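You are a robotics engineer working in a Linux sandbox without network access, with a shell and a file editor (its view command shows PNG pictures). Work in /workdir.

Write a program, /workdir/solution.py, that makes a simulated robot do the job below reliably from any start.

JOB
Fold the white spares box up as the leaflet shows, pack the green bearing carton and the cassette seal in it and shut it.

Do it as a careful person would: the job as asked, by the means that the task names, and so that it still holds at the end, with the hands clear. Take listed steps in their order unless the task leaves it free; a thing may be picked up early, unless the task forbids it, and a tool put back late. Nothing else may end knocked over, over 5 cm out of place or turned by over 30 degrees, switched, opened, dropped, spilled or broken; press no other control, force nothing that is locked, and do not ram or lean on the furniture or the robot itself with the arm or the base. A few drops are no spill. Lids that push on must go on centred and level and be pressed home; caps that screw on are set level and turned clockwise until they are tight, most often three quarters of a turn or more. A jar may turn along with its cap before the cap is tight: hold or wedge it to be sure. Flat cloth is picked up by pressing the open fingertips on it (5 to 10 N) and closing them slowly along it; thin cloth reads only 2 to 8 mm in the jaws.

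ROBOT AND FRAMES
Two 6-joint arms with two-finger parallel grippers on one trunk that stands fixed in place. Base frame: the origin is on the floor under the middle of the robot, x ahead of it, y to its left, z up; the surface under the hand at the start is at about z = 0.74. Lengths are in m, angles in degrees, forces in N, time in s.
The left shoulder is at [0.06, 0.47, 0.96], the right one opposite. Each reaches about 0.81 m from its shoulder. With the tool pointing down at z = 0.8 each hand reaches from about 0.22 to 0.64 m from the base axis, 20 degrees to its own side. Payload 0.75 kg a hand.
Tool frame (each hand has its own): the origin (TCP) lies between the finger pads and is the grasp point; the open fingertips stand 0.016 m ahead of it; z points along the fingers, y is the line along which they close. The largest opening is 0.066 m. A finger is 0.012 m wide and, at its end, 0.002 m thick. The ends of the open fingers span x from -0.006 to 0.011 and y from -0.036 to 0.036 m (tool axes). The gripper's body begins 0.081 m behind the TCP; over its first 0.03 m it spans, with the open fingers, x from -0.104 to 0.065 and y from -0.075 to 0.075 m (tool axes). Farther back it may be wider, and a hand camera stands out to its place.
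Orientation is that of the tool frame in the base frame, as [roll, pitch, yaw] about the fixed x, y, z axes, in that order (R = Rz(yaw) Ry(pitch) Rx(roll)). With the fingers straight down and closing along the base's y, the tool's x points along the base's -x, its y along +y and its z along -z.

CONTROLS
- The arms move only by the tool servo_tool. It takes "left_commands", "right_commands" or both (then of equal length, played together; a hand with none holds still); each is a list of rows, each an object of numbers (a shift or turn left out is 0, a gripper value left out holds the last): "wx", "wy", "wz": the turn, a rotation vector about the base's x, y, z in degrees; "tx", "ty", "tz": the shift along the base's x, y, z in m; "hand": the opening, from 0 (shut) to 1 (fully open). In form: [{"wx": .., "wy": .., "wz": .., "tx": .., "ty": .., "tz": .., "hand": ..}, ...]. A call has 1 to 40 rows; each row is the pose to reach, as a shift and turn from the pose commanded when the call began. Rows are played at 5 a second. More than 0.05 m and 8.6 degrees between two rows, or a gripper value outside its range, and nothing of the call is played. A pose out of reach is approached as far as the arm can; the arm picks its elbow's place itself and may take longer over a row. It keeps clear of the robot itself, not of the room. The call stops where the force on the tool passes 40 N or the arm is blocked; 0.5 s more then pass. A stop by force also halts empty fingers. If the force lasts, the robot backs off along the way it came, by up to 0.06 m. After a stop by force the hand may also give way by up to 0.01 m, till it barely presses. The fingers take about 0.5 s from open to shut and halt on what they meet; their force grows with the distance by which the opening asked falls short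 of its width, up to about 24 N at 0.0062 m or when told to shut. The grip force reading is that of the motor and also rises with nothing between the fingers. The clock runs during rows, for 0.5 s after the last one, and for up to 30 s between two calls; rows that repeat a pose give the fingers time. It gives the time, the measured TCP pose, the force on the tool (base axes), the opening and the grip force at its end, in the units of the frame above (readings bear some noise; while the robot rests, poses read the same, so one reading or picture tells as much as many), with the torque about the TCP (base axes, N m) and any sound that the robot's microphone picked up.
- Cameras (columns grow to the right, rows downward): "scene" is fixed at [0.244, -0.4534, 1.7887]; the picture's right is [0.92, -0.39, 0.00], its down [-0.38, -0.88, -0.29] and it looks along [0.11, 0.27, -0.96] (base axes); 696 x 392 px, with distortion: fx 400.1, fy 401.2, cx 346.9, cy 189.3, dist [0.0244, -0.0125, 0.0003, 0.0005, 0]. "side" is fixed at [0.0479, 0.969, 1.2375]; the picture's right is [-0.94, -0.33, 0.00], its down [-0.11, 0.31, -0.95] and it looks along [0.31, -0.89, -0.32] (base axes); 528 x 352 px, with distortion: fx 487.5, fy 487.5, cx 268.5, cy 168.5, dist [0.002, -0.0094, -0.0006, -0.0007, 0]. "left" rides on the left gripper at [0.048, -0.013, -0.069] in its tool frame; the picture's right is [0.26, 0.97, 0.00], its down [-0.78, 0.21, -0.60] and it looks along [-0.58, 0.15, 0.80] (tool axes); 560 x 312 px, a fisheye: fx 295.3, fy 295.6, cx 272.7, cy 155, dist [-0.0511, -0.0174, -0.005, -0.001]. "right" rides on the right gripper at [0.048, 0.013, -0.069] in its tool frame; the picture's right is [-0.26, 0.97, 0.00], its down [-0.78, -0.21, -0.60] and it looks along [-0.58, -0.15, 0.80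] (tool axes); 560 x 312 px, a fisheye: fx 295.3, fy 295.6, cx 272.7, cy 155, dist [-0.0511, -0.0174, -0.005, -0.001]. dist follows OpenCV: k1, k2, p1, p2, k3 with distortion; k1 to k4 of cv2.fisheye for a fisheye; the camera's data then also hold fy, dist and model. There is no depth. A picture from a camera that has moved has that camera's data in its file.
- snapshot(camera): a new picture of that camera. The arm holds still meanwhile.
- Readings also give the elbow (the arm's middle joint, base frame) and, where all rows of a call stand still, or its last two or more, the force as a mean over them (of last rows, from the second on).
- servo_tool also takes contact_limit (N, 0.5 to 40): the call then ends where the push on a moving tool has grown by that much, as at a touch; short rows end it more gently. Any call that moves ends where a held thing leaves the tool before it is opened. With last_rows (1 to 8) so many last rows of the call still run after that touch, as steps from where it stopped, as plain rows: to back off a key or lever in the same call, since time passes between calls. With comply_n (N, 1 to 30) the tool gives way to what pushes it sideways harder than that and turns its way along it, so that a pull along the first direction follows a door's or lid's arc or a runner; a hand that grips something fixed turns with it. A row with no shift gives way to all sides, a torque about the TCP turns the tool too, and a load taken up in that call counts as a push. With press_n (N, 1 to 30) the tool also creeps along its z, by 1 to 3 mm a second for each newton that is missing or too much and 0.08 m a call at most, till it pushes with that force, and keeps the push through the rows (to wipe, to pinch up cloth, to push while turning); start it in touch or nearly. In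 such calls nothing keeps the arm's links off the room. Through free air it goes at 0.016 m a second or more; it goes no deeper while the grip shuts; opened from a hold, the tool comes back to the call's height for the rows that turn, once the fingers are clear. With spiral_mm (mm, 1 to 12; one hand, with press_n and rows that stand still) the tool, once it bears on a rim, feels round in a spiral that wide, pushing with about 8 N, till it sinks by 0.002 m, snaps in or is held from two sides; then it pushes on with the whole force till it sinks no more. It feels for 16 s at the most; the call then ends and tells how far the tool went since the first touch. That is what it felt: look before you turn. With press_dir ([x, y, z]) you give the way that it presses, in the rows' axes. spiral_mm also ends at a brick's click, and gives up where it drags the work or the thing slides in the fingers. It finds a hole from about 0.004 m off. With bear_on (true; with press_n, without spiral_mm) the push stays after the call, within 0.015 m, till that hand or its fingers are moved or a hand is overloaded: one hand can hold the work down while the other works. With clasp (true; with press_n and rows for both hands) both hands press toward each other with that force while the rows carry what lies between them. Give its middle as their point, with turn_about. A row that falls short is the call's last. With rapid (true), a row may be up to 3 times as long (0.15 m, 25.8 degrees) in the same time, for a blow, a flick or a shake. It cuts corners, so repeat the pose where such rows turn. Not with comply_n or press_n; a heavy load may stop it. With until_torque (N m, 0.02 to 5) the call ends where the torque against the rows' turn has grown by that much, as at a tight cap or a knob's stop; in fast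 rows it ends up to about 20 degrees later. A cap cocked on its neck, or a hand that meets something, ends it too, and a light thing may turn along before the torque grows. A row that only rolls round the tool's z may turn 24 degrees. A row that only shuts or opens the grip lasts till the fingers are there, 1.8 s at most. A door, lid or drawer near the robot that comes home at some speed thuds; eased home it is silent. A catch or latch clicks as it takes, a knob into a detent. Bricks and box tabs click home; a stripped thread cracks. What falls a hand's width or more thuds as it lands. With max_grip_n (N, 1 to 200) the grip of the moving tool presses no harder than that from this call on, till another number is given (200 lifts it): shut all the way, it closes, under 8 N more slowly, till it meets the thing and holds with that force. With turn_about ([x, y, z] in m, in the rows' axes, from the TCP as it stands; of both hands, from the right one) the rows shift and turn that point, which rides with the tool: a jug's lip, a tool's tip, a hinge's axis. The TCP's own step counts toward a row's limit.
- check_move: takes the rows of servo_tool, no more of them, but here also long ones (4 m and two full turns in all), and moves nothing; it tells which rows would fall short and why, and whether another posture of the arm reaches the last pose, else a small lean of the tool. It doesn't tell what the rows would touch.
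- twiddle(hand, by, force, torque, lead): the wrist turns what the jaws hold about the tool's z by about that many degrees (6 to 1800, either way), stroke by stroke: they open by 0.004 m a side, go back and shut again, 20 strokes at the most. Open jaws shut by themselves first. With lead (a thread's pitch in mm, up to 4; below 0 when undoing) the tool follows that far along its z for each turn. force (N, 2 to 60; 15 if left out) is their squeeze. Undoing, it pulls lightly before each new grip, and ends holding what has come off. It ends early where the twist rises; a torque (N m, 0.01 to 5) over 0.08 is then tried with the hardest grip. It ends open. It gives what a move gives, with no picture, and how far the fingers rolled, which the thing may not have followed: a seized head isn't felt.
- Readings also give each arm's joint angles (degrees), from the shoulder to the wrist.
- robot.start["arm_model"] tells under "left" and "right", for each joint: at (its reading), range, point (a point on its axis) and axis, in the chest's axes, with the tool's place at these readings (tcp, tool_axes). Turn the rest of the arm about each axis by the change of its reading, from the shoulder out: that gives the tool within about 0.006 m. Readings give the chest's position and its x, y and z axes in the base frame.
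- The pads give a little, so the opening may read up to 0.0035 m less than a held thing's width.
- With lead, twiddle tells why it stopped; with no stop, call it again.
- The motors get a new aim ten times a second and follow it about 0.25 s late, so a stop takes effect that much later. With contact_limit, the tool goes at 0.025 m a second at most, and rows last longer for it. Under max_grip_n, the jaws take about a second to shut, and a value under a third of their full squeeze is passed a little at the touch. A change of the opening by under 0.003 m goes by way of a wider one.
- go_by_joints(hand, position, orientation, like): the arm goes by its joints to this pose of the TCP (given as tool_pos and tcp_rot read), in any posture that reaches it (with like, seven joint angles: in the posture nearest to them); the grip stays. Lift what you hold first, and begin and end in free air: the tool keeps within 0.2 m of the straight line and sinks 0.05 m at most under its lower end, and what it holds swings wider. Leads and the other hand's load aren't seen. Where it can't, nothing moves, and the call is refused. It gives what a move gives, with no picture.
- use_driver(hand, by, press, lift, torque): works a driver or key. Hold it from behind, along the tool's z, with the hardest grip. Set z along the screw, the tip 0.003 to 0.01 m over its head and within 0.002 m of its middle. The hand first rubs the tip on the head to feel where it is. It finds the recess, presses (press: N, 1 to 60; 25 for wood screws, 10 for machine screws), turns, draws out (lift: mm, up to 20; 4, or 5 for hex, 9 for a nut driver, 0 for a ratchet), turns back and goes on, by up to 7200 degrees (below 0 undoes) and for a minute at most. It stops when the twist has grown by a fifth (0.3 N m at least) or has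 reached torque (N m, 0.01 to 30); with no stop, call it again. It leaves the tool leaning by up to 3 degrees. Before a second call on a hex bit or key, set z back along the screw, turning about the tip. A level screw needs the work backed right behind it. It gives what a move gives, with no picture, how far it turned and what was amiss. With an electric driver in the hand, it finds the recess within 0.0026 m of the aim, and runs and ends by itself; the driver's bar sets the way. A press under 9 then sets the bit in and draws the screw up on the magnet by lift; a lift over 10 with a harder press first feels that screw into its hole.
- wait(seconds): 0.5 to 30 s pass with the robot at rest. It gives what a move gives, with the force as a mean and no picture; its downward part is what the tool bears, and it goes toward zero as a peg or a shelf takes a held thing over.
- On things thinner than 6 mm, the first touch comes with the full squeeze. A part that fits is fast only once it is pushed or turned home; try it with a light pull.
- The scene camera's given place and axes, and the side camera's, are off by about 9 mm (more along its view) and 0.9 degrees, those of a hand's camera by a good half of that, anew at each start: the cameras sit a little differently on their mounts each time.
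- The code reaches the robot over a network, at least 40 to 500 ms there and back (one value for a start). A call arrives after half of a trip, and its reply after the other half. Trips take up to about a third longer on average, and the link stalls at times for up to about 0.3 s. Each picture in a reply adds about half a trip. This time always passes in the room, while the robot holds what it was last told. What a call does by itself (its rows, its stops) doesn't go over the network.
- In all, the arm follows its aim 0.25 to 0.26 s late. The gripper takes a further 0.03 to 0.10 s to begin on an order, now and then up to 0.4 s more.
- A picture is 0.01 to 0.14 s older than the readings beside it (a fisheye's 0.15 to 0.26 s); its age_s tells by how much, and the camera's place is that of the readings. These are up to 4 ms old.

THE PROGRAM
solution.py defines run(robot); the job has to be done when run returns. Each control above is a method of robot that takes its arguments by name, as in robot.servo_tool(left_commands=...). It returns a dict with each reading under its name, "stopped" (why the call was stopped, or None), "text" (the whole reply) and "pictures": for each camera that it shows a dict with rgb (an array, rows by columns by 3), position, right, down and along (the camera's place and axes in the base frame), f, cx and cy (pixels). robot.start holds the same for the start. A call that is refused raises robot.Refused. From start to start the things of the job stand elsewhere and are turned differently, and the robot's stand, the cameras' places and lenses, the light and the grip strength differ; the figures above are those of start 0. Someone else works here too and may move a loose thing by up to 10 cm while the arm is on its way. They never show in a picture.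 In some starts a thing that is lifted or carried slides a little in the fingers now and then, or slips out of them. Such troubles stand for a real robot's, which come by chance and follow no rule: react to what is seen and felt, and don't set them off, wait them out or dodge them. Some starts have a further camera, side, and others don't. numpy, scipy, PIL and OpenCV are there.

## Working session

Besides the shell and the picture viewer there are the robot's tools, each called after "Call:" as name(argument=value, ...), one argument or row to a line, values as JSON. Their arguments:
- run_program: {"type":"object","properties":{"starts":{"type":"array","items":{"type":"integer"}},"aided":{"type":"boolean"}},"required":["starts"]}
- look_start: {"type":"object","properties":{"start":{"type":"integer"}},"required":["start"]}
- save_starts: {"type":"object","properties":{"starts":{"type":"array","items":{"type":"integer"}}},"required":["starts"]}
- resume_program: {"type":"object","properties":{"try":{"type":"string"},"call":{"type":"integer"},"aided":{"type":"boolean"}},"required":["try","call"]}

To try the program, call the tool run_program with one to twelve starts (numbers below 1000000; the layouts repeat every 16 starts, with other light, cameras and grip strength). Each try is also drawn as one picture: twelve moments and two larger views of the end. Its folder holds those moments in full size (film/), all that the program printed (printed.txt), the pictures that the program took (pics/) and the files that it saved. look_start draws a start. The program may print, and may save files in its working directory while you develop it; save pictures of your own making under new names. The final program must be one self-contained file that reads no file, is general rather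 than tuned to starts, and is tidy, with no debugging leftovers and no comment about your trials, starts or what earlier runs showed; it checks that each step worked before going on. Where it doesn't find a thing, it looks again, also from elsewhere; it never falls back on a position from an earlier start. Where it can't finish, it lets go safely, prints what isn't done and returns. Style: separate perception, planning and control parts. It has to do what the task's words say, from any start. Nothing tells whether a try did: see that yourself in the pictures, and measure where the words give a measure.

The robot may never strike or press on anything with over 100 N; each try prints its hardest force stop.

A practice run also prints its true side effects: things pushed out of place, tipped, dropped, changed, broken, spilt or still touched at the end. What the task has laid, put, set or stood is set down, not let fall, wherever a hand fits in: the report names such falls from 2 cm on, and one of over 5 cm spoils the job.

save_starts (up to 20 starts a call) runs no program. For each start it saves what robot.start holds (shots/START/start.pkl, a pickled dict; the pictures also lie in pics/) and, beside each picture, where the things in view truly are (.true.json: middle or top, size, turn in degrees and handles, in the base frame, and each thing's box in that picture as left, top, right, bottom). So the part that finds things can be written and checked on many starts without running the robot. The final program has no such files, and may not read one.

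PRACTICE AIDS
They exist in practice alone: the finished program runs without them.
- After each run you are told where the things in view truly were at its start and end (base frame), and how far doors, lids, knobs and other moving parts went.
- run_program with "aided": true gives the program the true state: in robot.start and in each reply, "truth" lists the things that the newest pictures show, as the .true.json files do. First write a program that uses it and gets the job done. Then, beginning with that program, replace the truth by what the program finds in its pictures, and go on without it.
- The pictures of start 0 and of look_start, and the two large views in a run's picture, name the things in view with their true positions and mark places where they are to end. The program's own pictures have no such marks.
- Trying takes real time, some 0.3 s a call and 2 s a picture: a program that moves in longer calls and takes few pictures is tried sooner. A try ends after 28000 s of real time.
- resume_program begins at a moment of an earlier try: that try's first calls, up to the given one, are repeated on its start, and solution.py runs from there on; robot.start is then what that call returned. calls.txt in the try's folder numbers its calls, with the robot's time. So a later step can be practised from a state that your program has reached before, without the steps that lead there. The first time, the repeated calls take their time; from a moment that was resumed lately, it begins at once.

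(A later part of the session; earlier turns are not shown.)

```bash
cd /workdir; sed -n 1,260p dev/e_plan.py
```

```text
# ======================================================================================
# Planning: postures, free paths, and the waypoints of each handgrip
# ======================================================================================

TOP = 1000 * CARD
FINGER_BALLS = np.array([0, 1, 2, 5, 6, 7])


def bearing_of(v):
    return np.degrees(np.arctan2(v[1], v[0]))


def swung(point, hinge, degrees):
    """A point turned about a hinge (pivot, axis)."""
    return hinge[0] + turn(hinge[1], degrees) @ (point - hinge[0])


def across(R, direction):
    """The line along which the fingers close, in the sense nearer to `direction`."""
    return R[:, 1] * np.sign(R[:, 1] @ direction)


def in_plane(bearing, flip):
    """Tool axes, in the blank's frame, for jaws that clamp the card and point along it."""
    along = rot_z(bearing) @ EX
    return np.c_[np.cross(flip * EZ, along), flip * EZ, along]


def standing_on(spot, R, width=0.0):
    """The waypoint that puts the fingertips' lowest corner on a spot."""
    corners = np.array([(x, y, 0) for x in (-0.0048, 0.0048) for y in (-0.002, 0.002)]) @ R.T
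    return Way(spot - corners[corners[:, 2] < corners[:, 2].min() + 3e-4].mean(0), R, width)


def in_free_air(ways):
    return [(way, {}) for way in ways]


class Planner:
    """Finds postures and paths with room to spare. The frame of work is the box's (mm, z up from the table)."""

    def __init__(self, arms, tracker):
        self.arms, self.tracker = arms, tracker
        self.furnish(None, [])

    def furnish(self, tray, low_things):
        """Set the blocks (middle, heading, half sizes) to keep out of: the robot's beam, the leaflet behind the
        work, the tote beyond the tray, and low things that may be passed closely."""
        far = max(0.65, self.tracker.table_edge + 0.37)
        left = 0.38 if tray is None else np.clip(0.027 + tray[0][1] + np.abs(rot_z(tray[1])[1]) @ tray[2], 0.33, 0.5)
        corners = np.array([[(-1, -1, 0), (0.185, 1, 0.88)], [(far + 0.01, -0.55, 0), (1, 0.1, 0.79)],
                            [(far + 0.04, -0.55, 0), (1, 0.1, 0.88)], [(far + 0.07, -0.55, 0), (1, 0.1, 1.02)],
                            [(0.27, left, 0), (0.85, 0.85, 0.826)], [(0.29, left + 0.04, 0), (0.85, 0.85, 0.86)]])
        blocks = [((low + high) / 2, 0.0, (high - low) / 2) for low, high in corners] + low_things
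        self.blocks = [np.array(column) for column in zip(*[(middle, rot_z(h), half) for middle, h, half in blocks])]
        self.leeway = 0.006 * (np.arange(len(blocks)) >= len(corners))
        self.work_limits = np.array([(self.tracker.table_edge + 0.01, -0.45), (far + 0.04, left + 0.03)])

    def at(self, x, y, z):
        box = self.tracker["box"]
        return np.array([box[0], box[1], TABLE_Z]) + self.axes() @ np.array([x, y, z]) / 1000

    def axes(self):
        return rot_z(self.tracker["box"][5])

    def local(self, point):
        return (point - self.at(0, 0, 0)) @ self.axes() * 1000

    def lean(self, yaw, tilt=0.0, toward=0.0, sideways=0.0):
        """Tool axes in the box's frame, rolled by `sideways` about the level line along `toward`."""
        return self.axes() @ turn(rot_z(toward) @ EX, sideways) @ pointing(yaw, tilt, toward)

    def hinge(self, crease):
        """A point on a crease and the direction about which it folds."""
        R, t = self.tracker.frames()[crease]
        return R @ PANELS[crease].pivot + t, R @ PANELS[crease].axis

    def on_panel(self, name, x, y, **angles):
        """A point of a panel's outer face, given by its place on the blank."""
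        face, t = self.tracker.frames(**angles)[name]
        return face @ [x / 1000, y / 1000, -CARD / 2] + t

    def away(self, hand, point):
        return bearing_of(point - self.arms[hand].kin.shoulder)

    def joints(self, hand, way):
        return self.tracker.joints_for(hand, way.tip, way.R)

    def balls(self, hand, q, width):
        """Balls (x, y, z, radius) that cover the hand and the forearm."""
        tcp, R = self.tracker.tool_pose(hand, q)
        elbow, wrist = self.arms[hand].kin.forward(q + self.tracker[hand + " joints"])[2][2:4]
        balls, u = hand_balls(hand, width), np.linspace(0, 1, 7)[:, None]
        return np.r_[np.c_[tcp + balls[:, :3] @ R.T, balls[:, 3]], np.c_[wrist + (elbow - wrist) * u, 0.04 + 0.02 * u]]

    def other_balls(self, hand, ways=()):
        """Balls that cover the other arm at these waypoints, or else where it is."""
        other = HANDS[hand == "left"]
        postures = [(self.joints(other, way), way.width) for way in ways if way.tip is not None]
        return np.vstack([self.balls(other, q, width) for q, width in postures or [(self.arms[other].q, self.arms[other].width)]])

    def room(self, hand, q, width, other, frames, touching=False):
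        """Least clearance (mm) or joint margin (degrees) of a posture. Touching fingers do not count."""
        margin = Kinematics.margin(q)
        if margin < 0:
            return margin - 50
        balls, (middles, turns, halves) = self.balls(hand, q, width), self.blocks
        gaps = [(np.linalg.norm(balls[:, None, :3] - other[:, :3], axis=2) - balls[:, 3:] - other[:, 3]).min() - 0.012]
        outside = np.abs(np.einsum("bki,kij->bkj", balls[:, None, :3] - middles, turns)) - halves
        gaps.append((np.linalg.norm(np.maximum(outside, 0), axis=2) - balls[:, 3:] + self.leeway).min())
        if touching:
            balls = np.delete(balls, FINGER_BALLS, 0)
        gaps.append((balls[:, 2] - balls[:, 3]).min() - TABLE_Z)
        for name, (R, t) in frames.items():
            spots = (balls[:, :3] - t) @ R
            beside = np.maximum((spots @ PANELS[name].normals.T - PANELS[name].limits).max(1), 0)
            gaps.append((np.hypot(beside, spots[:, 2]) - balls[:, 3]).min() - CARD / 2)
        return min(margin, 1000 * min(gaps))

    def room_at(self, hand, way):
        return self.room(hand, self.joints(hand, way), way.width, self.other_balls(hand), self.tracker.frames())

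    def choose(self, hand, options, others=(), touching=True):
        """Of options (cost, result, [(way, frames), ...]), the result of the one with most room for its cost."""
        other, best = self.other_balls(hand, others), (-np.inf, None, -np.inf)
        for cost, result, path in sorted(options, key=lambda option: option[0]):
            room, last = 12, None
            for way, frames in path:
                if room - cost <= best[0]:
                    break
                q = self.joints(hand, way)
                jump = last is not None and np.abs(q - last).max() > 150
                room, last = -99 if jump else min(room, self.room(hand, q, way.width, other, frames, touching)), q
            if room - cost > best[0]:
                best = (room - cost, result, room)
        self.least_room = best[2]
        if best[2] < (-6 if touching else 5):
            raise Setback(f"the {hand} hand finds no posture with enough room")
        return best[1]

    def route(self, hand, goal):
        """Waypoints through free air to `goal`, along straight lines in the joints."""
        arm, other, frames = self.arms[hand], self.other_balls(hand), self.tracker.frames()
        width = max(arm.width, goal.width)
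        start, end = arm.aim, self.joints(hand, goal)
        needed = [min(14, self.room(hand, q, width, other, frames) - 1) for q in (start, end)]

        def line(q0, q1):
            count = int(np.abs((q1 - q0) * [1, 1, 1, 0.4, 0.6, 0.3]).max() / 2.5) + 1
            return [q0 + (q1 - q0) * u for u in np.arange(1, count + 1) / count]

        def raised(q, height, aside=0.0):
            tip, R = self.tracker.tip_pose(hand, q)
            return self.tracker.joints_for(hand, tip + [0, aside * np.sign(arm.kin.shoulder[1]), height], R)

        def spare(q):
            need = min(14, *(n + 0.5 * np.abs(q - e)[:3].max() for n, e in zip(needed, (start, end))))
            return self.room(hand, q, width, other, frames) - need

        random, best = np.random.default_rng(0), (-np.inf, None)
        plans = [[]] + [[raised(start, h), raised(end, h)] for h in (0.03, 0.07, 0.12, 0.2)]
        for height, aside in product((0.02, 0.06), (0.07, 0.14)):
            plans += [[raised(start, height, aside)], [raised(end, height, aside)]]
        for _ in range(80):
            middle = (start + end) / 2 + random.normal(0, [14, 10, 12, 15, 15, 15]) - [0, 14, 4, 0, 0, 0]
            plans.append([raised(start, random.uniform(0, 0.08)), middle, raised(end, random.uniform(0, 0.08))])
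        for corners in plans:
            corners = [start, *corners, end]
            path, least = [q for q0, q1 in zip(corners, corners[1:]) for q in line(q0, q1)], np.inf
            for q in path:
                least = min(least, spare(q))
                if least <= best[0]:
                    break
            best = max(best, (least, path), key=lambda entry: entry[0])
            if least >= 0:
                break
        if best[0] < -12:
            raise Setback(f"the {hand} hand finds no free path")
        return [Way(*self.tracker.tip_pose(hand, q), goal.width) for q in best[1]]

    def park(self, hand):
        s = 1 if hand == "left" else -1
        return Way(np.array([0.265, s * 0.55, 0.99]), pointing(-20 * s * (s < 0)), FULL_OPEN)

    def view(self, hand, target, distance, yaws, price=lambda sight: 8 * sight[2]):
        """A posture from which the hand's camera sees `target`, along the line of sight with the least price."""
        (place, axes), frames, options = camera_mount(hand), self.tracker.frames(), []
        sight = unit(axes @ [0, -0.2, 1])
        for yaw, tilt in product(yaws, range(-24, 45, 6)):
            R = pointing(yaw, tilt, yaw)
            way = Way(target - R @ (sight * distance + place - EZ * TIP_AHEAD), R, FULL_OPEN)
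            options.append((price(R @ sight), way, [(way, frames)]))
        return self.choose(hand, options, touching=False)

    def view_of(self, crease, unlike):
        """A posture of the right hand that shows how far a crease is folded, from none of the directions `unlike`."""
        frames = self.tracker.frames()
        R, t = frames[crease]
        corners = PANELS[crease].outline @ R.T + t
        target = corners.mean(0)

        def price(sight):
            rays = corners + 0.2 * (target - corners) - (target - 0.26 * sight)
            hidden = first_hit(frames, target - 0.26 * sight, unit(rays))[0] < np.linalg.norm(rays, axis=1) - 0.008
            return (8 * abs(abs(sight @ R[:, 2]) - 0.45) + 6 * abs(sight @ R @ PANELS[crease].axis) * (crease[-3:] != "ear") +
                    8 * hidden.mean() + 3 * sight[2] + 8 * sum(max(sight @ other - 0.7, 0) / 0.3 for other in unlike))

        return self.view("right", target, 0.26, range(-120, 181, 20), price)


class Handgrips(Planner):
    """The waypoints of each handgrip. Each list begins in free air."""

    def station(self, work):
        """Where the box (x, y, heading) lies within the reach that a kind of work needs."""
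        edge = self.tracker.table_edge
        late, x = max(0.0, edge - 0.29), max(0.345, edge + 0.062)
        return np.array({"sides": (0.43 + 0.6 * late, -0.235 + 0.3 * late, -18),
                         "ears": (0.405 + 0.25 * late, -0.245 - 0.2 * late, 80 * late),
                         "walls": (0.378 + 0.55 * late, -0.128, 5),
                         "wing": (0.365 + 0.8 * late, -0.13 + 0.4 * late, -4),
                         "packing": (x, -0.135 + 0.5 * (x - 0.345), 20)}[work])

    def pin(self, hand, spots, force, others=(), states=()):
        """Shut fingers press down on one of the spots, the first ones by choice."""
        states, options = states or [self.tracker.frames()], []
        for (number, spot), tilt, yaw in product(enumerate(spots), (0, 12, 22, 30, 37, 43), range(-120, 121, 30)):
            point = self.at(*spot)
            away = self.away(hand, point)
            overhanging = point[0] < self.tracker.table_edge + 0.015
            for swerve in (0, -25, 25, -50, 50) if tilt else (0,):
                way = standing_on(point, pointing(away + yaw, tilt, away + swerve))
                options.append((20 * overhanging + number + tilt / 15 + abs(yaw) / 150 + abs(swerve) / 60, way, [(way, state) for state in states]))
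        way = self.choose(hand, options, others)
        return [way.by(0.02 * EZ), way, Way(push=-force * EZ)]

    def drag(self, hand, goal):
        """A fingertip on the flat blank goes along as it slides to `goal`."""
        start, options = self.tracker.x[PLACE], []
        spots = [(-30, 180), (-75, 180), (-75, 128), (30, 180)] if hand == "left" else [(0, -125), (-60, -125), (-60, -220)]
        for (number, spot), first, last in product(enumerate(spots), range(0, 45, 7), range(0, 45, 7)):
            points = [np.array([x, y, TABLE_Z + CARD]) + rot_z(yaw) @ [*spot, 0] / 1000 for x, y, yaw in np.linspace(start, goal, 7)]
            away = self.away(hand, points[3])
            ways = [standing_on(point, pointing(away, tilt, away)) for point, tilt in zip(points, np.linspace(first, last, 7))]
            options.append((2 * number + first / 15 + abs(last - first) / 7, ways, in_free_air(ways[::3])))
        ways = self.choose(hand, options, [self.park(HANDS[hand == "left"])])
        for before, way in zip(ways, ways[1:]):
            way.push = 3.5 * unit(way.tip - before.tip + 1e-9) - 8 * EZ
        return [ways[0].by(0.02 * EZ), *ways]

    def side_grip(self, spots, places, others=()):
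        """The right hand grips a side wall at one of the spots (side, y) and takes the box through `places`
        (x, y, heading, lift)."""
        frames, options = self.tracker.frames(), []
        for (number, (s, along)), yaw, roll in product(enumerate(spots), (90, -90), (0, -12, 12, -24, 24)):
            axes = self.axes().T @ self.lean(yaw, 3, 90 + 90 * s, roll)
            ways = [Way(np.array([x, y, TABLE_Z + lift]) + rot_z(heading) @ [s * 0.0975, along / 1000, 0.02], rot_z(heading) @ axes, 0.0)
                    for x, y, heading, lift in places]
            astride = ways[0].by(0.004 * s * self.axes()[:, 0], width=0.036)
            options.append((number + abs(roll) / 5, [astride.by(0.05 * EZ), astride, *ways], [(astride, frames), (ways[-1], {})]))
```

```bash
cd /workdir; sed -n 260,521p dev/e_plan.py
```

```text
            options.append((number + abs(roll) / 5, [astride.by(0.05 * EZ), astride, *ways], [(astride, frames), (ways[-1], {})]))
        return self.choose("right", options, others)

    def tipped(self, side, degrees):
        """The blank when it is tipped up about a side that stays on the table."""
        (pivot, axis), (R, t) = self.hinge(side), self.tracker.box_frame()
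        return panel_frames({side: degrees}, turn(-axis, degrees) @ R, swung(t, (pivot, -axis), degrees))

    def tip_up(self, side, hand, along, angle):
        """One open finger takes the blank by the edge opposite `side` and tips it up. That edge is either raised, and
        the finger goes under it, or it is flat, and the finger holds it by pressing against it."""
        s, (pivot, axis) = 1 if side == "far" else -1, self.hinge(side)
        inward, angles, options = s * self.axes()[:, 0], np.linspace(0, angle, 8), []
        R, t = self.tracker.frames()["near" if s > 0 else "far"]
        edge = R @ [-s * 0.1465, along / 1000, 0] + t
        raised = edge[2] > TABLE_Z + 0.009
        grasp, toward = edge + 0.015 * inward * raised + (TABLE_Z + 0.003 * raised - edge[2]) * EZ, 90 - 90 * s
        for yaw, tilt, roll, last in product((90, -90), (40, 34, 28) if raised else (8, 14), range(-40, 41, 8), (0, 10, 20)):
            ways = []
            for a in angles:
                R = self.lean(toward + yaw, tilt + last * a / angle, toward, roll)
                middle = FULL_OPEN / 2 * across(R, inward) + 0.0048 * abs(R[2, 0]) * EZ
                ways.append(Way(swung(grasp, (pivot, -axis), a) + middle, R, FULL_OPEN,
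                                None if raised else turn(-axis, a) @ (7 * inward + 1.5 * EZ)))
            options.append((abs(roll) / 10 + abs(tilt - 40 * raised) / 3 + last / 6, ways, in_free_air(ways[::7])))
        ways = self.choose(hand, options)
        outside = ways[0].by(-(0.026 if raised else 0.009) * inward, push=None)
        return [outside.by(0.02 * EZ), outside, *ways]

    def side_fold(self, side, most):
        """The jaws close on a side as its edge comes up, and then lean over with it until it is folded to `most`."""
        bearing, rest, options = 0 if side == "far" else 180, self.tracker.angle(side), []
        out, depth = self.axes() @ rot_z(bearing) @ EX, np.clip(50 * np.sin(rest * RAD) - 2.5, 8, 15)

        def edge(along, angle):
            return self.at(0, along, 1.4 + 50 * np.sin(angle * RAD)) + (96.5 + 50 * np.cos(angle * RAD)) * out / 1000

        stages = [(angle, 0) for angle in np.linspace(min(rest, 80), 88, 8)[[0, *range(8)]]] + [(a, a - 88) for a in np.linspace(94, most, 7)]
        for yaw, roll, along in product((90, -90), range(-30, 31, 10), (0, -40, 40)):
            upright = self.lean(bearing + yaw, 0, bearing, roll)
            ways = [Way(edge(along, rest) + depth / 1000 * upright[:, 2] - 0.024 * across(upright, out), upright, FULL_OPEN, -3 * EZ)]
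            for (angle, tilt), squeeze in zip(stages, [-6, 0, 3] + [7] * 13):
                R, width = self.lean(bearing + yaw, tilt, bearing, roll), depth / np.tan((angle - tilt) * RAD) + 1
                ways.append(Way(edge(along, angle) + (depth * R[:, 2] - width / 2 * across(R, out)) / 1000, R,
                                np.clip(width - squeeze, 0, 66) / 1000))
            options.append((abs(roll) / 3 + abs(along) / 40, ways, in_free_air(ways[i] for i in (0, 9, 11, 13, 15, 16))))
        ways = self.choose("right", options)
        return [ways[0].by((0.03 + depth / 1000) * EZ, push=None), ways[0].by(push=None), *ways]

    def ear_fold(self, ear, most, others=()):
        """The jaws clamp an ear from above and turn it about its crease, while they keep its side wall upright."""
        side, rest, options = PANELS[ear].parent, self.tracker.angle(ear), []
        s, e = 1 if side == "far" else -1, 1 if "front" in ear else -1
        stages = [{}] + [{side: 88, ear: angle} for angle in (*np.linspace(rest + 4, most, 12), *(most - np.array([20, 40, 58])))]
        states = [self.tracker.frames(**stage)[ear] for stage in stages]
        for flip, lean in product((1, -1), (0, -8, 8, -16, 16)):
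            axes = in_plane(90 + 90 * s - s * e * lean, flip)
            ways = [Way(face @ [s * 0.122, e * (0.145 + lean / 8000), 0] + t, face @ axes, 0.0) for face, t in states]
            astride = ways[0].by(width=0.03)
            options.append((abs(lean + 8 * (e < 0)) / 4, [astride, *ways], in_free_air([astride, *ways[:13:3]])))
        astride, grip, *ways = self.choose("right", options, others)
        ways[11].pause = 4
        return [astride.by(0.04 * EZ), astride, grip.by(width=0.01, pause=0.3), grip.by(pause=0.5), *ways]

    def front_raise(self, others=()):
        """The left hand's lower finger goes under the front's lifted edge and swings the front wall up."""
        hinge, angles, options = self.hinge("front"), np.array([4, 15, 30, 45, 60, 75, 85, 95]), []
        for along, toward, tilt, yaw in product((-20, -80), (-90, -75, -60, -45), (40, 44), (90, -90)):
            R = self.lean(toward + yaw, tilt, toward)
            ways = [Way(swung(self.at(along, 190, 0), hinge, angle) + across(R, EZ) * width / 2, R, width)
                    for angle, width in zip(angles, np.linspace(FULL_OPEN, 0.025, len(angles)))]
            ways.insert(0, ways[0].by(0.028 * self.axes()[:, 1]))
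            options.append(((toward + 90) / 10 + (tilt - 40) / 4 + (along + 80) / 30, ways, in_free_air(ways[:2] + ways[-1:])))
        ways = self.choose("left", options, others)
        return [ways[0].by(0.02 * EZ), *ways]

    def roll_course(self, lever=39):
        """The left hand's course as it rolls the inner wall: y and z (mm) of the middle between the fingertips, lean,
        opening (mm), and the push in and down.

        A stage gives the angles of front wall, rim and inner wall, the outer finger's gap, and the push.
        """
        front, rim, inner = map(self.tracker.angle, ("front", "rim", "inner"))
        bent = np.linspace((87, rim + 6, inner + 10), (90, 30, 90), max(int((135 - rim - inner) / 16), 2))[:-1]
        course, stages = [], [(front - 8, rim, inner, None, 0, 0), (front + 3, rim + 2, inner + 2, None, 1, 0),
                              (max(72, front + 4), rim + 5, inner + 5, None, 1.5, 2),
                              *[(*angles, None, max(4 * np.sin(sum(angles) * RAD), 0.5), 5) for angles in bent]]
        if rim + inner > 85:  # Pressing on a wall that is rolled this far would drag it over the ears.
            stages = [(85, rim, inner + 2, 4, 1, 1)]
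            for angle, push in ((front - 14, 0), (front + 3, 1), (72, 3), (87, 4)):
                y, z = 103 + 42 * np.cos(angle * RAD), 42 * np.sin(angle * RAD)
                course.append((y - 30, z + 13, 24, 66, push, 0))
            course += [(80, 55, 24, 64, 2, 0), (83, 52, 25, 56, 2, 0)]
        for *angles, gap, inward, down in stages + [(90, 30, 90, 7, 0.5, 8), (90, 33, 102, 3, 1, 9), (90, 42, 110, -5, 3, 6),
                                                    (90, 60, 110, -8, 3, 5), (90, 80, 100, -10, 3, 5)]:
            face, t = panel_frames(dict(zip(("front", "rim", "inner"), angles)), t=EZ * CARD / 2)["inner"]
            if sum(angles) > 92:
                _, y, z = 1000 * (face @ [0, (158 + lever) / 1000, -CARD / 2] + t) + [0, 2 * max(np.sin(sum(angles) * RAD), 0), 0]
            else:
                _, y, z = 1000 * (face @ [0, 0.2055, -CARD / 2] + t) + [0, 2, lever - 47.5]
            tilt, width = min(28, 16 + angles[0] / 7), 60
            if gap is not None:
                span = 103 + max(gap, 0) - y
                tilt = np.clip(np.arctan2(z - 14, span) / RAD, 1, 28)
                width = span / np.cos(tilt * RAD)
            course.append((y + width / 2 * np.cos(tilt * RAD), z - width / 2 * np.sin(tilt * RAD), tilt,
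                           max(width + min(gap or 0, 0), 0), inward, down))
        return course

    def roll(self):
        """One left finger rolls the inner wall over and down, the other backs the front wall, and they close."""
        course, options = self.roll_course(), []
        for along, roll in product((-15, -30, -45), (0, 8, 16)):
            ways = [Way(self.at(along, y, z), self.lean(180, tilt, -90, roll), width / 1000, self.axes() @ [0, -inward, -down])
                    for y, z, tilt, width, inward, down in course]
            options.append((abs(along + 15) / 2 + roll / 4, ways, in_free_air(ways[::-3] + ways[:1])))
        ways = self.choose("left", options, [Way(self.at(85, 97, 56.5), self.lean(-90, 25, 90, 8), 0.0)])
        return [ways[0].by(-0.045 * ways[0].R[:, 2]), *ways]

    def ridge_press(self):
        """The ends of the right hand's shut fingers stand across the top of the double wall."""
        options = []
        for x, tilt, roll, yaw in product((60, 75, 85), (18, 25), (0, 8, 16), (90, -90)):
            way = Way(self.at(x, 97, 56.5), self.lean(yaw, tilt, 90, roll), 0.0)
            options.append(((x - 60) / 10 + (tilt - 18) / 4 + roll / 8, way, [(way, {})]))
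        way = self.choose("right", options)
        return [way.by(0.025 * EZ), way, Way(push=-8 * EZ)]

    def lid_start(self):
        """A right fingertip presses against the flap's flat edge and takes the lid up by it."""
        inward, options = self.axes()[:, 1], []
        for yaw, roll in product((0, 180), (0, -8, 8)):
            ways = []
            for back, lid, tilt, force, depth in ((0, 0, 12, 4, 0), (1, 1, 12, 4, 0), (3, 3, 16, 4, 0), (5, 8, 22, 3.5, 0),
                                                  (8, 15, 30, 3, 0.002), (11, 22, 34, 3, 0.006), (12, 33, 34, 2.5, 0.012)):
                face, t = self.tracker.frames(back=back, lid=lid, flap=lid / 8)["flap"]
                R = self.lean(yaw, tilt, 90, roll)
                edge = face @ [0, -0.387, -CARD / 2] + t
                ways.append(Way(edge + depth * R[:, 2] + FULL_OPEN / 2 * across(R, inward), R, FULL_OPEN, force * face[:, 1]))
            options.append((abs(roll) / 3, ways, in_free_air(ways[::3])))
        ways = self.choose("right", options)
        outside = ways[0].by(-0.009 * inward, push=None)
        return [outside.by(0.02 * EZ), outside, *ways]

    def back_raise(self):
        """The right jaws take the raised flap and swing lid and back wall up."""
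        inward, options = self.axes()[:, 1], []
        rest = [self.tracker.angle(name) for name in ("back", "lid", "flap")]
        course = [(8, 15, 2), (17, 15, 4), (27, 15, 5), *[(back, 15, 0) for back in (40, 53, 66, 79, 91)]]
        for yaw, roll, last in product((0, 180), (0, -8, 8), (34, 26)):
            ways = []
            for back, lid, flap in [rest, *[stage for stage in course if sum(stage) > sum(rest)], (91, last, 0)]:
                face, t = self.tracker.frames(back=back, lid=lid, flap=flap)["flap"]
                tilt = min(90 - back - lid - flap, 43)
                R, width = self.lean(yaw, tilt, 90, roll), 0.05 * (90 - back - lid - flap - tilt) / 30
                ways.append(Way(face @ [0, -0.387, 0] + t + 0.028 * R[:, 2] + width / 2 * across(R, inward), R, min(width, FULL_OPEN)))
            options.append((abs(roll) / 3 + (34 - last) / 4, ways, in_free_air(ways[::-3] + ways[:1])))
        ways = self.choose("right", options)
        below = ways[0].by(-0.008 * EZ, width=FULL_OPEN)
        return [below.by(-0.045 * (ways[0].R[:, 2] if sum(rest) > 35 else inward)), below, *ways,
                Way(push=3 * EZ, pause=5), Way(push=np.zeros(3)), *ways[:-6:-1]]

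    def lead(self, crease, grips, courses):
        """The right jaws grip a panel of the standing lid and lead it along one of the courses.

        A grip: cost, place on the blank, bearing. A course lists stages: the angles of back wall, lid and the panel,
        the pull along the lid, and a time to hold.
        """
        rest, options = [*(self.tracker.angle(name) for name in ("back", "lid", crease)), 0, 0], []
        for (cost, spot, bearing), flip, (extra, course) in product(grips, (1, -1), enumerate(courses)):
            axes, stages, ways = in_plane(bearing, flip), np.array([rest, *course], float), []
            for first, last in zip(stages, stages[1:]):
                for back, lid, angle, pull, _ in np.linspace(first, last, 5)[len(ways) > 0:]:
                    frames = self.tracker.frames(**{"back": back, "lid": lid, crease: angle})
                    face, t = frames[crease]
                    ways.append(Way(face @ [*spot, 0] / 1000 + t, face @ axes, 0.0, -pull * frames["lid"][0][:, 1]))
                ways[-1].pause = last[4]
            outside = ways[0].by(-0.055 * ways[0].R[:, 2], width=0.036)
            options.append((cost + extra, [outside, *ways], in_free_air([outside, *ways[::2]])))
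        outside, grip, *ways = self.choose("right", options)
        return [outside, grip.by(width=0.036), grip.by(pause=0.5), *ways]

    def wing_fold(self, wing, most):
        s, rest = 1 if "far" in wing else -1, self.tracker.angle(wing)
        grips = [(abs(lean - 28) / 2, (s * (122 - lean / 5), -307), 90 + s * lean) for lean in (20, 28)]
        return self.lead(wing, grips, [[(back, lid, max(rest, 30), 1, 0), (back, lid, most, 2, 10), (back, lid, 90, 0, 0)]
                                       for back, lid in ((50, 25), (60, 28), (68, 35), (42, 18))])

    def flap_fold(self):
        grips = [(abs(x) / 30 + abs(lean) / 5, (x, -359), 90 + lean) for x in (0, -30, 30) for lean in (0, -15, 15)]
        return self.lead("flap", grips, [[(45, 25, 30, 1, 0), (back, 18, 98, 4, 5), (50, 22, 56, 2, 0), (91, 17, back + 4, 4, 6),
                                          (52, 25, 54, 0, 0)] for back in (40, 36, 32, 28, 24)])

    def packing(self, item, spots):
        """The left hand takes an item from above, carries it low, and sets it down level on one of the spots."""
        frames, foot, options = self.tracker.frames(), np.array([*item.place[:2], item.FOOT]), []
        away = self.away("left", foot)
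        bearings = away + (wrap(item.place[2] + np.arange(0, 360, 90) - away) if item.square else np.arange(-45, 46, 15))
        for tilt, bearing, (number, spot), swerve in product((8, 16, 23, 29, 35, 40), bearings[np.abs(bearings - away) < 91],
                                                             enumerate(spots), (0, 15, 30, 45)):
            ends = [(foot, bearing), (self.at(*spot, TOP), self.tracker["box"][5] - 90 + swerve)]
            ways = []
            for u in np.linspace(0, 1, 9):
                point, toward = (a + (b - a) * u for a, b in zip(*ends))
                R, beside = pointing(toward, tilt, toward), (np.abs(self.local(point)[:2]) - 100).max()
                lift = np.interp(beside, (65, 115), (0.066, 0.03))
                ways.append(standing_on(point + 0.003 * (EZ + R[:, 2] * [1, 1, 0]) + lift * EZ, R))
                if u in (0, 1):
                    ways.insert(len(ways) * int(u), ways[-1].by(-lift * EZ, width=FULL_OPEN))
            cost = tilt / 10 + abs(bearing - away) / 40 + number / 2 + swerve / 15
            options.append((cost, ways, [(ways[i], frames) for i in (-1, 0, 5, -2)]))
        ways = self.choose("left", options)
        return [ways[0].by(0.045 * EZ), *ways]

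    def straddle(self, first, second, yaw, roll):
        """The waypoint that puts the fingertips on two points of a plane across the lid's crease."""
        _, y, z = (second - first) @ self.axes() * np.sign((second - first) @ self.axes()[:, 1])
        return Way((first + second) / 2, self.lean(yaw, np.arctan2(z, y) / RAD, 90, roll), np.linalg.norm(second - first))

    def lid_swing(self, others=()):
        """The right hand swings the lid over and ends with one finger on it and the other behind the back wall."""
        back, lid, options = self.tracker.angle("back"), self.tracker.angle("lid"), []
        stages = [(back - 6, lid - 4, 0.066), *[(b, lid + (b - back) / 3, 0.066) for b in np.linspace(back, 90, 6)],
                  (90, max(54, lid), 0.06), (90, max(57, lid), 0.052)]
        for x, yaw, roll in product((0, -25, 25), (0, 180), (0, -10, 10)):
            ways = []
            for b, l, width in stages:
                tip = self.on_panel("lid", x, -190, back=b, lid=l) + 0.002 * EZ
                ways.append(self.straddle(tip - width * self.axes() @ unit([0, 1, 1.05]), tip, yaw, roll))
                ways[-1].push = self.axes() @ [0, 1, -1] * np.interp(b, (min(back, 89), 90), (0, 1))
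            options.append((abs(x) / 15 + abs(roll) / 4, ways, in_free_air(ways[::4])))
        ways = self.choose("right", options, others)
        return [ways[0].by(-0.02 * self.axes()[:, 1]), *ways]

    def front_stop(self, others):
        """A left finger stands before the front wall, so that the box cannot slide."""
        options, states = [], [self.tracker.frames(back=91, lid=lid) for lid in (50, 57)]
        for x, yaw, roll in product((0, -25, -50), (0, 180), (0, 12, 24)):
            way = self.straddle(self.at(x, 105, 42), self.at(x, 160, 18), yaw, roll)
            options.append((abs(x) / 15 + roll / 6, way, [(way, frames) for frames in states]))
        way = self.choose("left", options, others)
        return [way.by(self.axes() @ [0, 0.012, 0.02]), way]

    def tuck(self):
        """One left finger brings the lid down while the other bends the flap in behind the front wall."""
        rest, options = self.tracker.angle("flap"), []
        stages = [(self.tracker.angle("lid"), rest - 10), (67, rest + 5), (70, 78), (73, 100), (77, 101), (81, 96)]
        for x, yaw, roll in product((0, -20, -40), (0, 180), (0, 10, -10, 20, -20)):
            ways = []
            for lid, flap in stages:
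                upper, lower = (self.on_panel(name, x, y, back=90, lid=lid, flap=flap) for name, y in (("lid", -313), ("flap", -373)))
                upper[2] = max(upper[2] + 0.002, lower[2] + 0.015)
                ways.append(self.straddle(upper, lower, yaw, roll))
                ways[-1].push = self.axes() @ [0, -np.clip((flap - rest) / 14, 0, 3), -1]
            for lid, y, z in ((82, 103, 62), (84, 115, 52), (90, 115, 34)):
                ways.append(self.straddle(self.on_panel("lid", x, -313, back=90, lid=lid), self.at(x, y, z), yaw, roll))
                ways[-1].push = -2 * EZ
            options.append((abs(x) / 15 + abs(roll) / 4, ways, in_free_air(ways[::-2] + ways[:1])))
        ways = self.choose("left", options)
        return [ways[0].by(0.03 * EZ, width=FULL_OPEN, push=None), *ways]
```

```bash
cd /workdir; cat dev/d_control.py; cat dev/dbg.py
```

```text
# ======================================================================================
# Control: fingertip paths, with the joints' sag and friction made up for
# ======================================================================================

ROW_TIME = 0.2
SAG = np.array([0, 2.2, 1.8, 6.0, 2.5, 0])
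FRICTION = np.array([0.15, 0.0, 0.25, 0.1, 0.2, 0.15])
LOAD_FRICTION = np.array([0, 1.8, 1.1, 3.0, 2.0, 0])
STIFFNESS = np.array([43, 265, 227, 10, 37, 10])


class Way:
    """A waypoint: the point between the fingertips, the tool's axes, the opening and the force that
    the tips are to exert (None: as before), and the time to stay there."""

    def __init__(self, tip=None, R=None, width=None, push=None, pause=0.0):
        self.tip, self.R, self.width, self.push, self.pause = tip, R, width, push, pause

    def by(self, shift=0.0, **changed):
        return Way(**{**vars(self), "tip": self.tip + shift, **changed})


class Arm:
    """What one arm reads, what it is meant to do, and what it was told in order to do so."""

    def __init__(self, hand, start):
        self.hand = hand
        self.kin = Kinematics(start["arm_model"][hand], np.array(start["chest position"]))
        self.read(start)
        self.aim_width = self.width
        self.anchor()

    def read(self, reply):
        R = Rotation.from_euler("xyz", reply[self.hand + "_tcp_rot"], degrees=True).as_matrix()
        self.q = self.kin.inverse(np.array(reply[self.hand + "_tool_pos"]), R)
        self.width = reply[self.hand + "_width"]
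        self.force = np.array(reply[self.hand + "_force"])

    def anchor(self):
        """Take the measured posture as the aim."""
        self.aim, self.lag, self.push, self.adrift = self.q.copy(), np.zeros(6), np.zeros(3), True
        self.told = self.kin.forward(self.command_for(self.q, self.lag, self.push))[:2]

    def command_for(self, q, lag, push):
        levers = self.kin.levers(q)
        tcp, R, points, axes = self.kin.forward(q)
        bend = np.degrees(np.cross(axes, tcp + R[:, 2] * TIP_AHEAD - points) @ push / STIFFNESS)
        return q + bend - SAG * levers + lag * (FRICTION + LOAD_FRICTION * np.abs(levers))

    def learn(self, before):
        """After a move through free air, put what is left of the error down to the commanded pose."""
        error = self.q - self.aim
        if not self.adrift:
            stuck_short = (np.abs(self.q - before) < 0.1) & (error * self.lag > 0)
            error = np.where(stuck_short, 0, np.clip(0.8 * error, -0.6, 0.6))
        self.told, self.adrift = self.kin.forward(self.kin.inverse(*self.told) + error)[:2], False


class Motion:
    """Plays fingertip paths, given in the true frame that the tracker has worked out."""

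    def __init__(self, robot, arms, tracker):
        self.robot, self.arms, self.tracker = robot, arms, tracker
        self.reply, self.clicks = robot.start, 0

    def call(self, name, **arguments):
        self.reply = getattr(self.robot, name)(**arguments)
        self.clicks += self.reply["text"].count("click")
        if "left_tool_pos" in self.reply:
            for arm in self.arms.values():
                arm.read(self.reply)
        return self.reply

    def pose(self, hand):
        """Where the fingertips are."""
        return self.tracker.tip_pose(hand, self.arms[hand].q)

    def aim(self, hand):
        """Where the fingertips are meant to be."""
        return self.tracker.tip_pose(hand, self.arms[hand].aim)

    def rows_of(self, hand, ways, speed, spin, each=None):
        """Cut a path into steps of one row's time."""
        (tip, R), width, push, steps = self.aim(hand), self.arms[hand].aim_width, self.arms[hand].push, []
        for way in ways:
            shift = np.zeros(3) if way.tip is None else np.asarray(way.tip) - tip
            swing = np.zeros(3) if way.R is None else to_rotvec(way.R @ R.T)
            grow = 0 if way.width is None else way.width - width
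            load = np.zeros(3) if way.push is None else np.asarray(way.push) - push
            seconds = each or max(np.linalg.norm(shift) / speed, np.linalg.norm(swing) / spin,
                                  np.linalg.norm(load) / 15, 0.01)
            count = int(np.ceil(seconds / ROW_TIME))
            steps += [(tip + shift * u, from_rotvec(swing * u) @ R, width + grow * u, push + load * u)
                      for u in np.arange(1, count + 1) / count]
            steps += steps[-1:] * round(way.pause / ROW_TIME)
            tip, R, width, push = steps[-1]
        return steps

    def move(self, speed=0.12, spin=28, free=(), **paths):
        """Play the hands' paths together. Hands named in `free` end in free air, so their error is learnt."""
        self.play({hand: self.rows_of(hand, ways, speed, spin) for hand, ways in paths.items()}, free)

    def together(self, seconds, **paths):
        """Play paths of equally many waypoints in step with each other."""
        self.play({hand: self.rows_of(hand, ways, None, None, seconds / len(ways)) for hand, ways in paths.items()})

    def play(self, steps, free=()):
        count = max(map(len, steps.values()))
        plans, before = {}, {hand: self.arms[hand].q.copy() for hand in steps}
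        for hand, rows in steps.items():
            arm, plans[hand] = self.arms[hand], []
            lag, last = arm.lag, arm.q if hand in free else arm.aim
            for tip, R, width, push in rows + rows[-1:] * (count - len(rows)):
                q = self.tracker.joints_for(hand, tip, R)
                if arm.kin.margin(q) < -4:
                    raise Setback(f"the {hand} hand cannot reach {np.round(tip, 3)}")
                lag, last = np.clip(lag + (q - last) / 0.12, -1, 1), q
                plans[hand].append((q, lag, width, push, arm.kin.forward(arm.command_for(q, lag, push))[:2]))
        self.send(plans)
        for hand in free:
            self.arms[hand].learn(before[hand])

    def send(self, plans):
        """Send the planned rows, 40 a call, halving any step that is too long for one row."""
        hands, rows = list(plans), []
        last = {hand: self.arms[hand].told for hand in hands}
        for entries in zip(*plans.values()):
            entries = dict(zip(hands, entries))
            gaps = {h: (e[4][0] - last[h][0], to_rotvec(e[4][1] @ last[h][1].T)) for h, e in entries.items()}
            parts = int(max(max(np.linalg.norm(d) / 0.049, np.linalg.norm(w) / 8.4) for d, w in gaps.values())) + 1
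            rows += [{h: (*entries[h][:4], (last[h][0] + d * u, from_rotvec(w * u) @ last[h][1]))
                      for h, (d, w) in gaps.items()} for u in np.arange(1, parts + 1) / parts]
            last = {hand: entries[hand][4] for hand in hands}
        for first in range(0, len(rows), 40):
            batch, commands = rows[first:first + 40], {}
            for hand in hands:
                p0, R0 = self.arms[hand].told
                commands[hand + "_commands"] = [
                    dict(zip(("tx", "ty", "tz", "wx", "wy", "wz", "hand"),
                             map(float, (*(p - p0), *to_rotvec(R @ R0.T), np.clip(width / FULL_OPEN, 0, 1)))))
                    for _, _, width, _, (p, R) in (row[hand] for row in batch)]
            reply = self.call("servo_tool", **commands)
            for hand in hands:
                arm = self.arms[hand]
                arm.aim, arm.lag, arm.aim_width, arm.push, arm.told = batch[-1][hand]
            if reply["stopped"] or "out of reach" in reply["text"]:
                for arm in self.arms.values():
                    arm.anchor()
                raise Setback(reply["stopped"] or "a pose is out of reach")

    def ease(self, hand):
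        """Let friction hold a pressing arm without the motors straining against it."""
        arm = self.arms[hand]
        self.send({hand: [(arm.aim, 0 * arm.lag, arm.aim_width, arm.push,
                           arm.kin.forward(arm.command_for(arm.aim, 0 * arm.lag, arm.push))[:2])]})

    def settle(self, tolerance=0.0012, tries=4, **targets):
        """Correct hands in free air until their fingertips are at the target points."""
        for _ in range(tries):
            off = [hand for hand, tip in targets.items() if np.linalg.norm(self.pose(hand)[0] - tip) > tolerance]
            if not off:
                return
            self.move(free=off, **{hand: [Way(targets[hand])] for hand in off})

    def go(self, speed=0.15, tolerance=None, **paths):
        """Move through free air, and settle at the end if a tolerance is given."""
        self.move(speed=speed, spin=35, free=list(paths), **paths)
        if tolerance:
            self.settle(tolerance, **{hand: self.aim(hand)[0] for hand in paths})




# ---- development aids
import pickle, time, glob, os, traceback
np.set_printoptions(precision=4,suppress=True,linewidth=170)
TRUE={'front wall':'front','wall top':'rim','inner wall':'inner','back wall':'back','lid':'lid','lid flap':'flap','left side':'far','right side':'near','left front ear':'far front ear','right front ear':'near front ear','left back ear':'far back ear','right back ear':'near back ear','left lid wing':'far wing','right lid wing':'near wing'}
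def things(o):
    t=o.get('truth',[]); return t['things'] if isinstance(t,dict) else t
def true_angles(o): return {TRUE[t['name'][17:]]:t['now'] for t in things(o) if t['name'][17:] in TRUE}
def true_box(o):
    for t in things(o):
        if t['name']=='white spares box': return np.array([*t['centre'],wrap(t['yaw']-180),t['tilt']])
def short(n): return ''.join(w[0] for w in n.split()) if ' ' in n else n
def overlay(tr,cams,scale=2):
    out=[];k=0; ag=tr.agree
    for cam in cams:
        im=cv2.resize(cam.rgb[...,::-1].copy(),None,fx=scale,fy=scale,interpolation=cv2.INTER_CUBIC)
        idx,px,mark=cam.marks
        for u,a,m in zip(px,ag[k:k+len(idx)],mark): cv2.circle(im,tuple(((u+.5)*scale-.5).round().astype(int)),1,[(0,255,0),(255,255,0),(255,0,0),(0,255,255)][m] if a else (0,0,255),-1)
        k+=len(idx); out.append(im)
    return out
class Logged:
    def __init__(s,robot,n=0): s.r=robot; s.start=robot.start; s.Refused=robot.Refused; s.n=n; s.pics={}
    def __getattr__(s,name):
        def f(**k):
            o=getattr(s.r,name)(**k); s.n+=1
            if name=='snapshot': s.pics[k['camera']]=o
            if o.get('stopped') or any(w in o['text'] for w in('sound','reach','heard','click')): print('   !',s.n,(o.get('stopped') or '')[:80],[l[:90] for l in o['text'].split('\n') if not l.startswith(('left_','right_','chest','time','stop')) and 'joints allow' not in l])
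            return o
        return f
CUR=[]; SHOWN={}; VERB=[1]; KEEP=[1]
def N(): return CUR[0].motion.robot.n
_est=Tracker.estimate
def _est2(s,cams,doubts):
    if not CUR: return _est(s,cams,doubts)
    o=CUR[0].motion.robot.pics.get('scene',{}); A=true_angles(o); b=true_box(o)
    if KEEP[0]:
        light=[{k:v for k,v in vars(c).items() if k not in('tints','warm','plain','light','marks')}|{'hid':np.packbits(np.isnan(c.light))} for c in cams]
        pickle.dump((s,light,doubts,A,b),open(f'es_{N():03d}.pkl','wb'))
    t=time.time(); e=_est(s,cams,doubts)
    sh=[]
    for c in cams:
        er,H,w=s.measure_box(c,0.003,F_PANEL>=0); m=c.marks[2]!=GROOVE; sh.append(f'{c.name[0]}{((np.abs(er)<2)&(w>0))[m].mean() if m.any() else 0:.2f}/{m.sum()}')
    out=f'{N():4d}  est {" ".join(sh)} box {(s.x[PLACE]*[1e3,1e3,1]).round(1)}'
    if b is not None: out+=f' err {((s.x[PLACE]-b[[0,1,3]])*[1e3,1e3,1]).round(1)}'
    for k in CREASES:
        if k in doubts or abs(s.angle(k)-A.get(k,s.angle(k)))>5: out+=f' {short(k)}={s.angle(k):.0f}~{s.spread(k)[0]:.1f}'+(f'({share(e,k):.2f})' if k in doubts else '')+(f'T{A[k]:.0f}' if k in A else '')
    print(out+f' {time.time()-t:.1f}s'); return e
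Tracker.estimate=_est2
_fb=Tracker.fit_box
def save(c,tag):
    rb=c.motion.robot; rep=c.motion.reply; c.motion.robot=c.motion.reply=None
    c.saved_at=rep.get('time_s',0); pickle.dump((c,rb.n),open(f'ck_{tag}.pkl','wb')); c.motion.robot,c.motion.reply=rb,rep
class _U(pickle.Unpickler):
    def find_class(s,m,n): return globals()[n] if n in globals() and not m.startswith(('numpy','scipy','builtins')) else super().find_class(m,n)
def _dumps_ok():
    import sys,types
    m=Tracker.__module__
    if m not in sys.modules or not hasattr(sys.modules[m],'Tracker'):
        mod=types.ModuleType('solx'); mod.__dict__.update(globals()); sys.modules['solx']=mod
        for v in list(globals().values()):
            if isinstance(v,type) and v.__module__==m: v.__module__='solx'
def begin(robot,ck=None):
    _dumps_ok(); CUR.clear()
    if ck:
        c,n=_U(open(ck,'rb')).load()
        c.motion.robot=Logged(robot,n); c.motion.reply=robot.start
    else: c=Job(Logged(robot))
    CUR.append(c); return c
def where(c,tag='',hands=HANDS):
    s=f'{N():4d}    {tag}'
    for h in hands:
        p=c.plan.local(c.motion.pose(h)[0]); a=c.plan.local(c.motion.aim(h)[0]); s+=f' | {h[0]} {p.round().astype(int)} e{(p-a).round(1)} F{c.arms[h].force.round().astype(int)} w{c.arms[h].width*1e3:.0f}'
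    A=true_angles(c.motion.reply); b=true_box(c.motion.reply)
    if A: s+=' '+' '.join(f'{short(k)}={v:.0f}' for k,v in sorted(A.items()) if abs(v-SHOWN.get(k,0))>1.6)+(f' [{b[0]*1e3:.0f} {b[1]*1e3:.0f} {b[2]*1e3:.0f} {b[3]:.0f} {b[4]:.0f}]' if b is not None else '')
    SHOWN.update({k:v for k,v in A.items() if abs(v-SHOWN.get(k,0))>1.6}); print(s)
_call=Motion.call; _move=Motion.move; INFREE=[0]
def _move2(s,speed=0.12,spin=28,free=(),**paths):
    if free or not CUR or not VERB[0]: return _move(s,speed,spin,free,**paths)
    if len(paths)==1 and VERB[0]>1:
        (h,ways),=paths.items()
        for k in range(0,len(ways),VERB[0]-1): _move(s,speed,spin,free,**{h:ways[k:k+VERB[0]-1]}); where(CUR[0],f'w{k}',[h])
        return
    _move(s,speed,spin,free,**paths); where(CUR[0],'mv',list(paths))
Motion.move=_move2
_learn=Arm.learn; LAGS=[]; _send=Motion.send
def _learn2(s,before):
    t0=s.told; ad=s.adrift; _learn(s,before)
    LAGS.append((s.hand,N() if CUR else 0,ad,before,s.q.copy(),s.aim.copy(),s.lag.copy(),t0,s.told))
    if CUR and os.path.exists('log.txt'): pickle.dump(LAGS,open('lags.pkl','wb'))
Arm.learn=_learn2
def why(s,hand,q,width,other,frames,touching):
    balls,(middles,turns,halves)=s.balls(hand,q,width),s.blocks; G={'joints':(Kinematics.margin(q)/1000,0)}
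    def put(k,a): G[k]=(a.min(),int(a.argmin()))
    put('other',(np.linalg.norm(balls[:,None,:3]-other[:,:3],axis=2)-balls[:,3:]-other[:,3]).min(1)-.012)
    o=np.linalg.norm(np.maximum(np.abs(np.einsum("bki,kij->bkj",balls[:,None,:3]-middles,turns))-halves,0),axis=2)-balls[:,3:]+s.leeway
    for k in range(o.shape[1]): put(f'block{k}',o[:,k])
    if touching: balls=balls.copy(); balls[FINGER_BALLS,3]=-1
    put('table',balls[:,2]-balls[:,3]-TABLE_Z)
    for name,(R,t) in frames.items():
        sp=(balls[:,:3]-t)@R; b=np.maximum((sp@PANELS[name].normals.T-PANELS[name].limits).max(1),0); put(name,np.hypot(b,sp[:,2])-balls[:,3]-CARD/2)
    return ' '.join(f'{k}:{v[0]*1e3:.0f}(b{v[1]})' for k,v in sorted(G.items(),key=lambda e:e[1])[:2])
_choose=Planner.choose
def _choose2(s,hand,options,others=(),touching=True):
    t=time.time(); who=traceback.extract_stack()[-2].name
    try: r=_choose(s,hand,options,others,touching)
    except Setback:
        print('        choose',who,hand,'failed',round(s.least_room))
        other=s.other_balls(hand,others)
        res=sorted(((min(rs:=[s.room(hand,s.joints(hand,w),w.width,other,f,touching) for w,f in p]),i,rs,p) for i,(_,_,p) in enumerate(options)),key=lambda e:-e[0])
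        for _,i,rs,p in res[:2]:
            j=int(np.argmin(rs)); print('          option',i,np.round(rs),'worst q',s.joints(hand,p[j][0]).round(),'tip',s.local(p[j][0].tip).round(),why(s,hand,s.joints(hand,p[j][0]),p[j][0].width,other,p[j][1],touching))
        raise
    way=r if isinstance(r,Way) else r[0]; R=s.axes().T@way.R
    d=f'{who} {hand} room {s.least_room:.0f} tilt {np.degrees(np.arccos(np.clip(-R[2,2],-1,1))):.0f} to {bearing_of(R[:,2]):.0f} br {bearing_of(-R[:,0]):.0f}'
    if d!=SHOWN.get(who) and (s.least_room<VERB[0]*6 or VERB[0]>1):
        other=s.other_balls(hand,others); p=[o[2] for o in options if o[1] is r][0]; w,f=min(p,key=lambda e:s.room(hand,s.joints(hand,e[0]),e[0].width,other,e[1],touching))
        print(f'        {d} tip {s.local(way.tip).round()} {why(s,hand,s.joints(hand,w),w.width,other,f,touching)} ({time.time()-t:.1f}s)')
    SHOWN[who]=d; return r
Planner.choose=_choose2
_find=Item.find
def _find2(s,cam,limits,within=np.inf):
    r=_find(s,cam,limits,within)
    if CUR:
        T=[t for t in things(CUR[0].motion.robot.pics.get(cam.name,{})) if s.name in t['name']]
        if cam.name!='scene' or not r or SHOWN.get(s.name) is None or np.abs(SHOWN[s.name]-s.place)[:2].max()>.004:
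            print(f'{N():4d}    {s.name} by {cam.name}: {r} q{s.quality:.2f}',s.place,'true',(T[0]['centre'],T[0].get('yaw')) if T else '')
        SHOWN[s.name]=s.place
    return r
Item.find=_find2
_co=Job.carry_out
def _co2(s,step):
    k=[x.name for x in s.steps()].index(step.name)
    if 'time_s' not in s.motion.reply: s.motion.call('wait',seconds=0.5)
    save(s,str(k)); TRIED[0]=0
    print(f'== {k} {step.name}: call {N()} t={s.motion.reply.get("time_s",0):.2f}'); _co(s,step)
    if k>=STOP[0]: raise GiveUp('asked to stop')
Job.carry_out=_co2; STOP=[99]
_att=Job.attempt; TRIED=[0]; TRIES=[99]
def _att2(s,action,doubts=dict):
    if TRIED[0]>=TRIES[0]: raise GiveUp('tries used')
    _att(s,action,doubts); TRIED[0]+='move_box' not in action.__code__.co_names
Job.attempt=_att2
_print=print
def print(*a):
    if os.getcwd().endswith('/tmp') and 'workdir' in os.getcwd() or not CUR: return _print(*a)
    with open('log.txt','a') as f: _print(*a,file=f)
    if str(a[0]).startswith(('END','Stopped','GIVEUP','The box','setback')): _print(*(str(x)[:110] for x in a))
def which(robot,runs):
    t=robot.start.get('time_s',0); best=[]
    for run in runs.split():
        for d in glob.glob(f'/workdir/runs/{run}*'):
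            for l in open(d+'/log.txt' if os.path.exists(d+'/log.txt') else d+'/printed.txt'):
                if l.startswith('== '): k=int(l.split()[1]); best.append((abs(float(l.split('t=')[-1])-t),f'{d}/ck_{k}.pkl',k))
    return min(best)[1:]
def auto(ck=None,stop=99,verb=1,steps=99,tries=99):
    def run(robot):
        STOP[0]=stop; VERB[0]=verb; TRIES[0]=tries
        path,k=which(robot,ck) if isinstance(ck,str) else ck(robot) if ck else (None,0); c=begin(robot,path); print('from',path)
        if not ck: c.run()
        else:
            try:
                for step in c.steps()[k:k+steps]: c.carry_out(step)
            except GiveUp as e: print('GIVEUP',e)
        save(c,'end'); print('END call',N(),'t',c.motion.reply.get('time_s'),{short(k):round(c.tracker.angle(k)) for k in CREASES})
    return run
```

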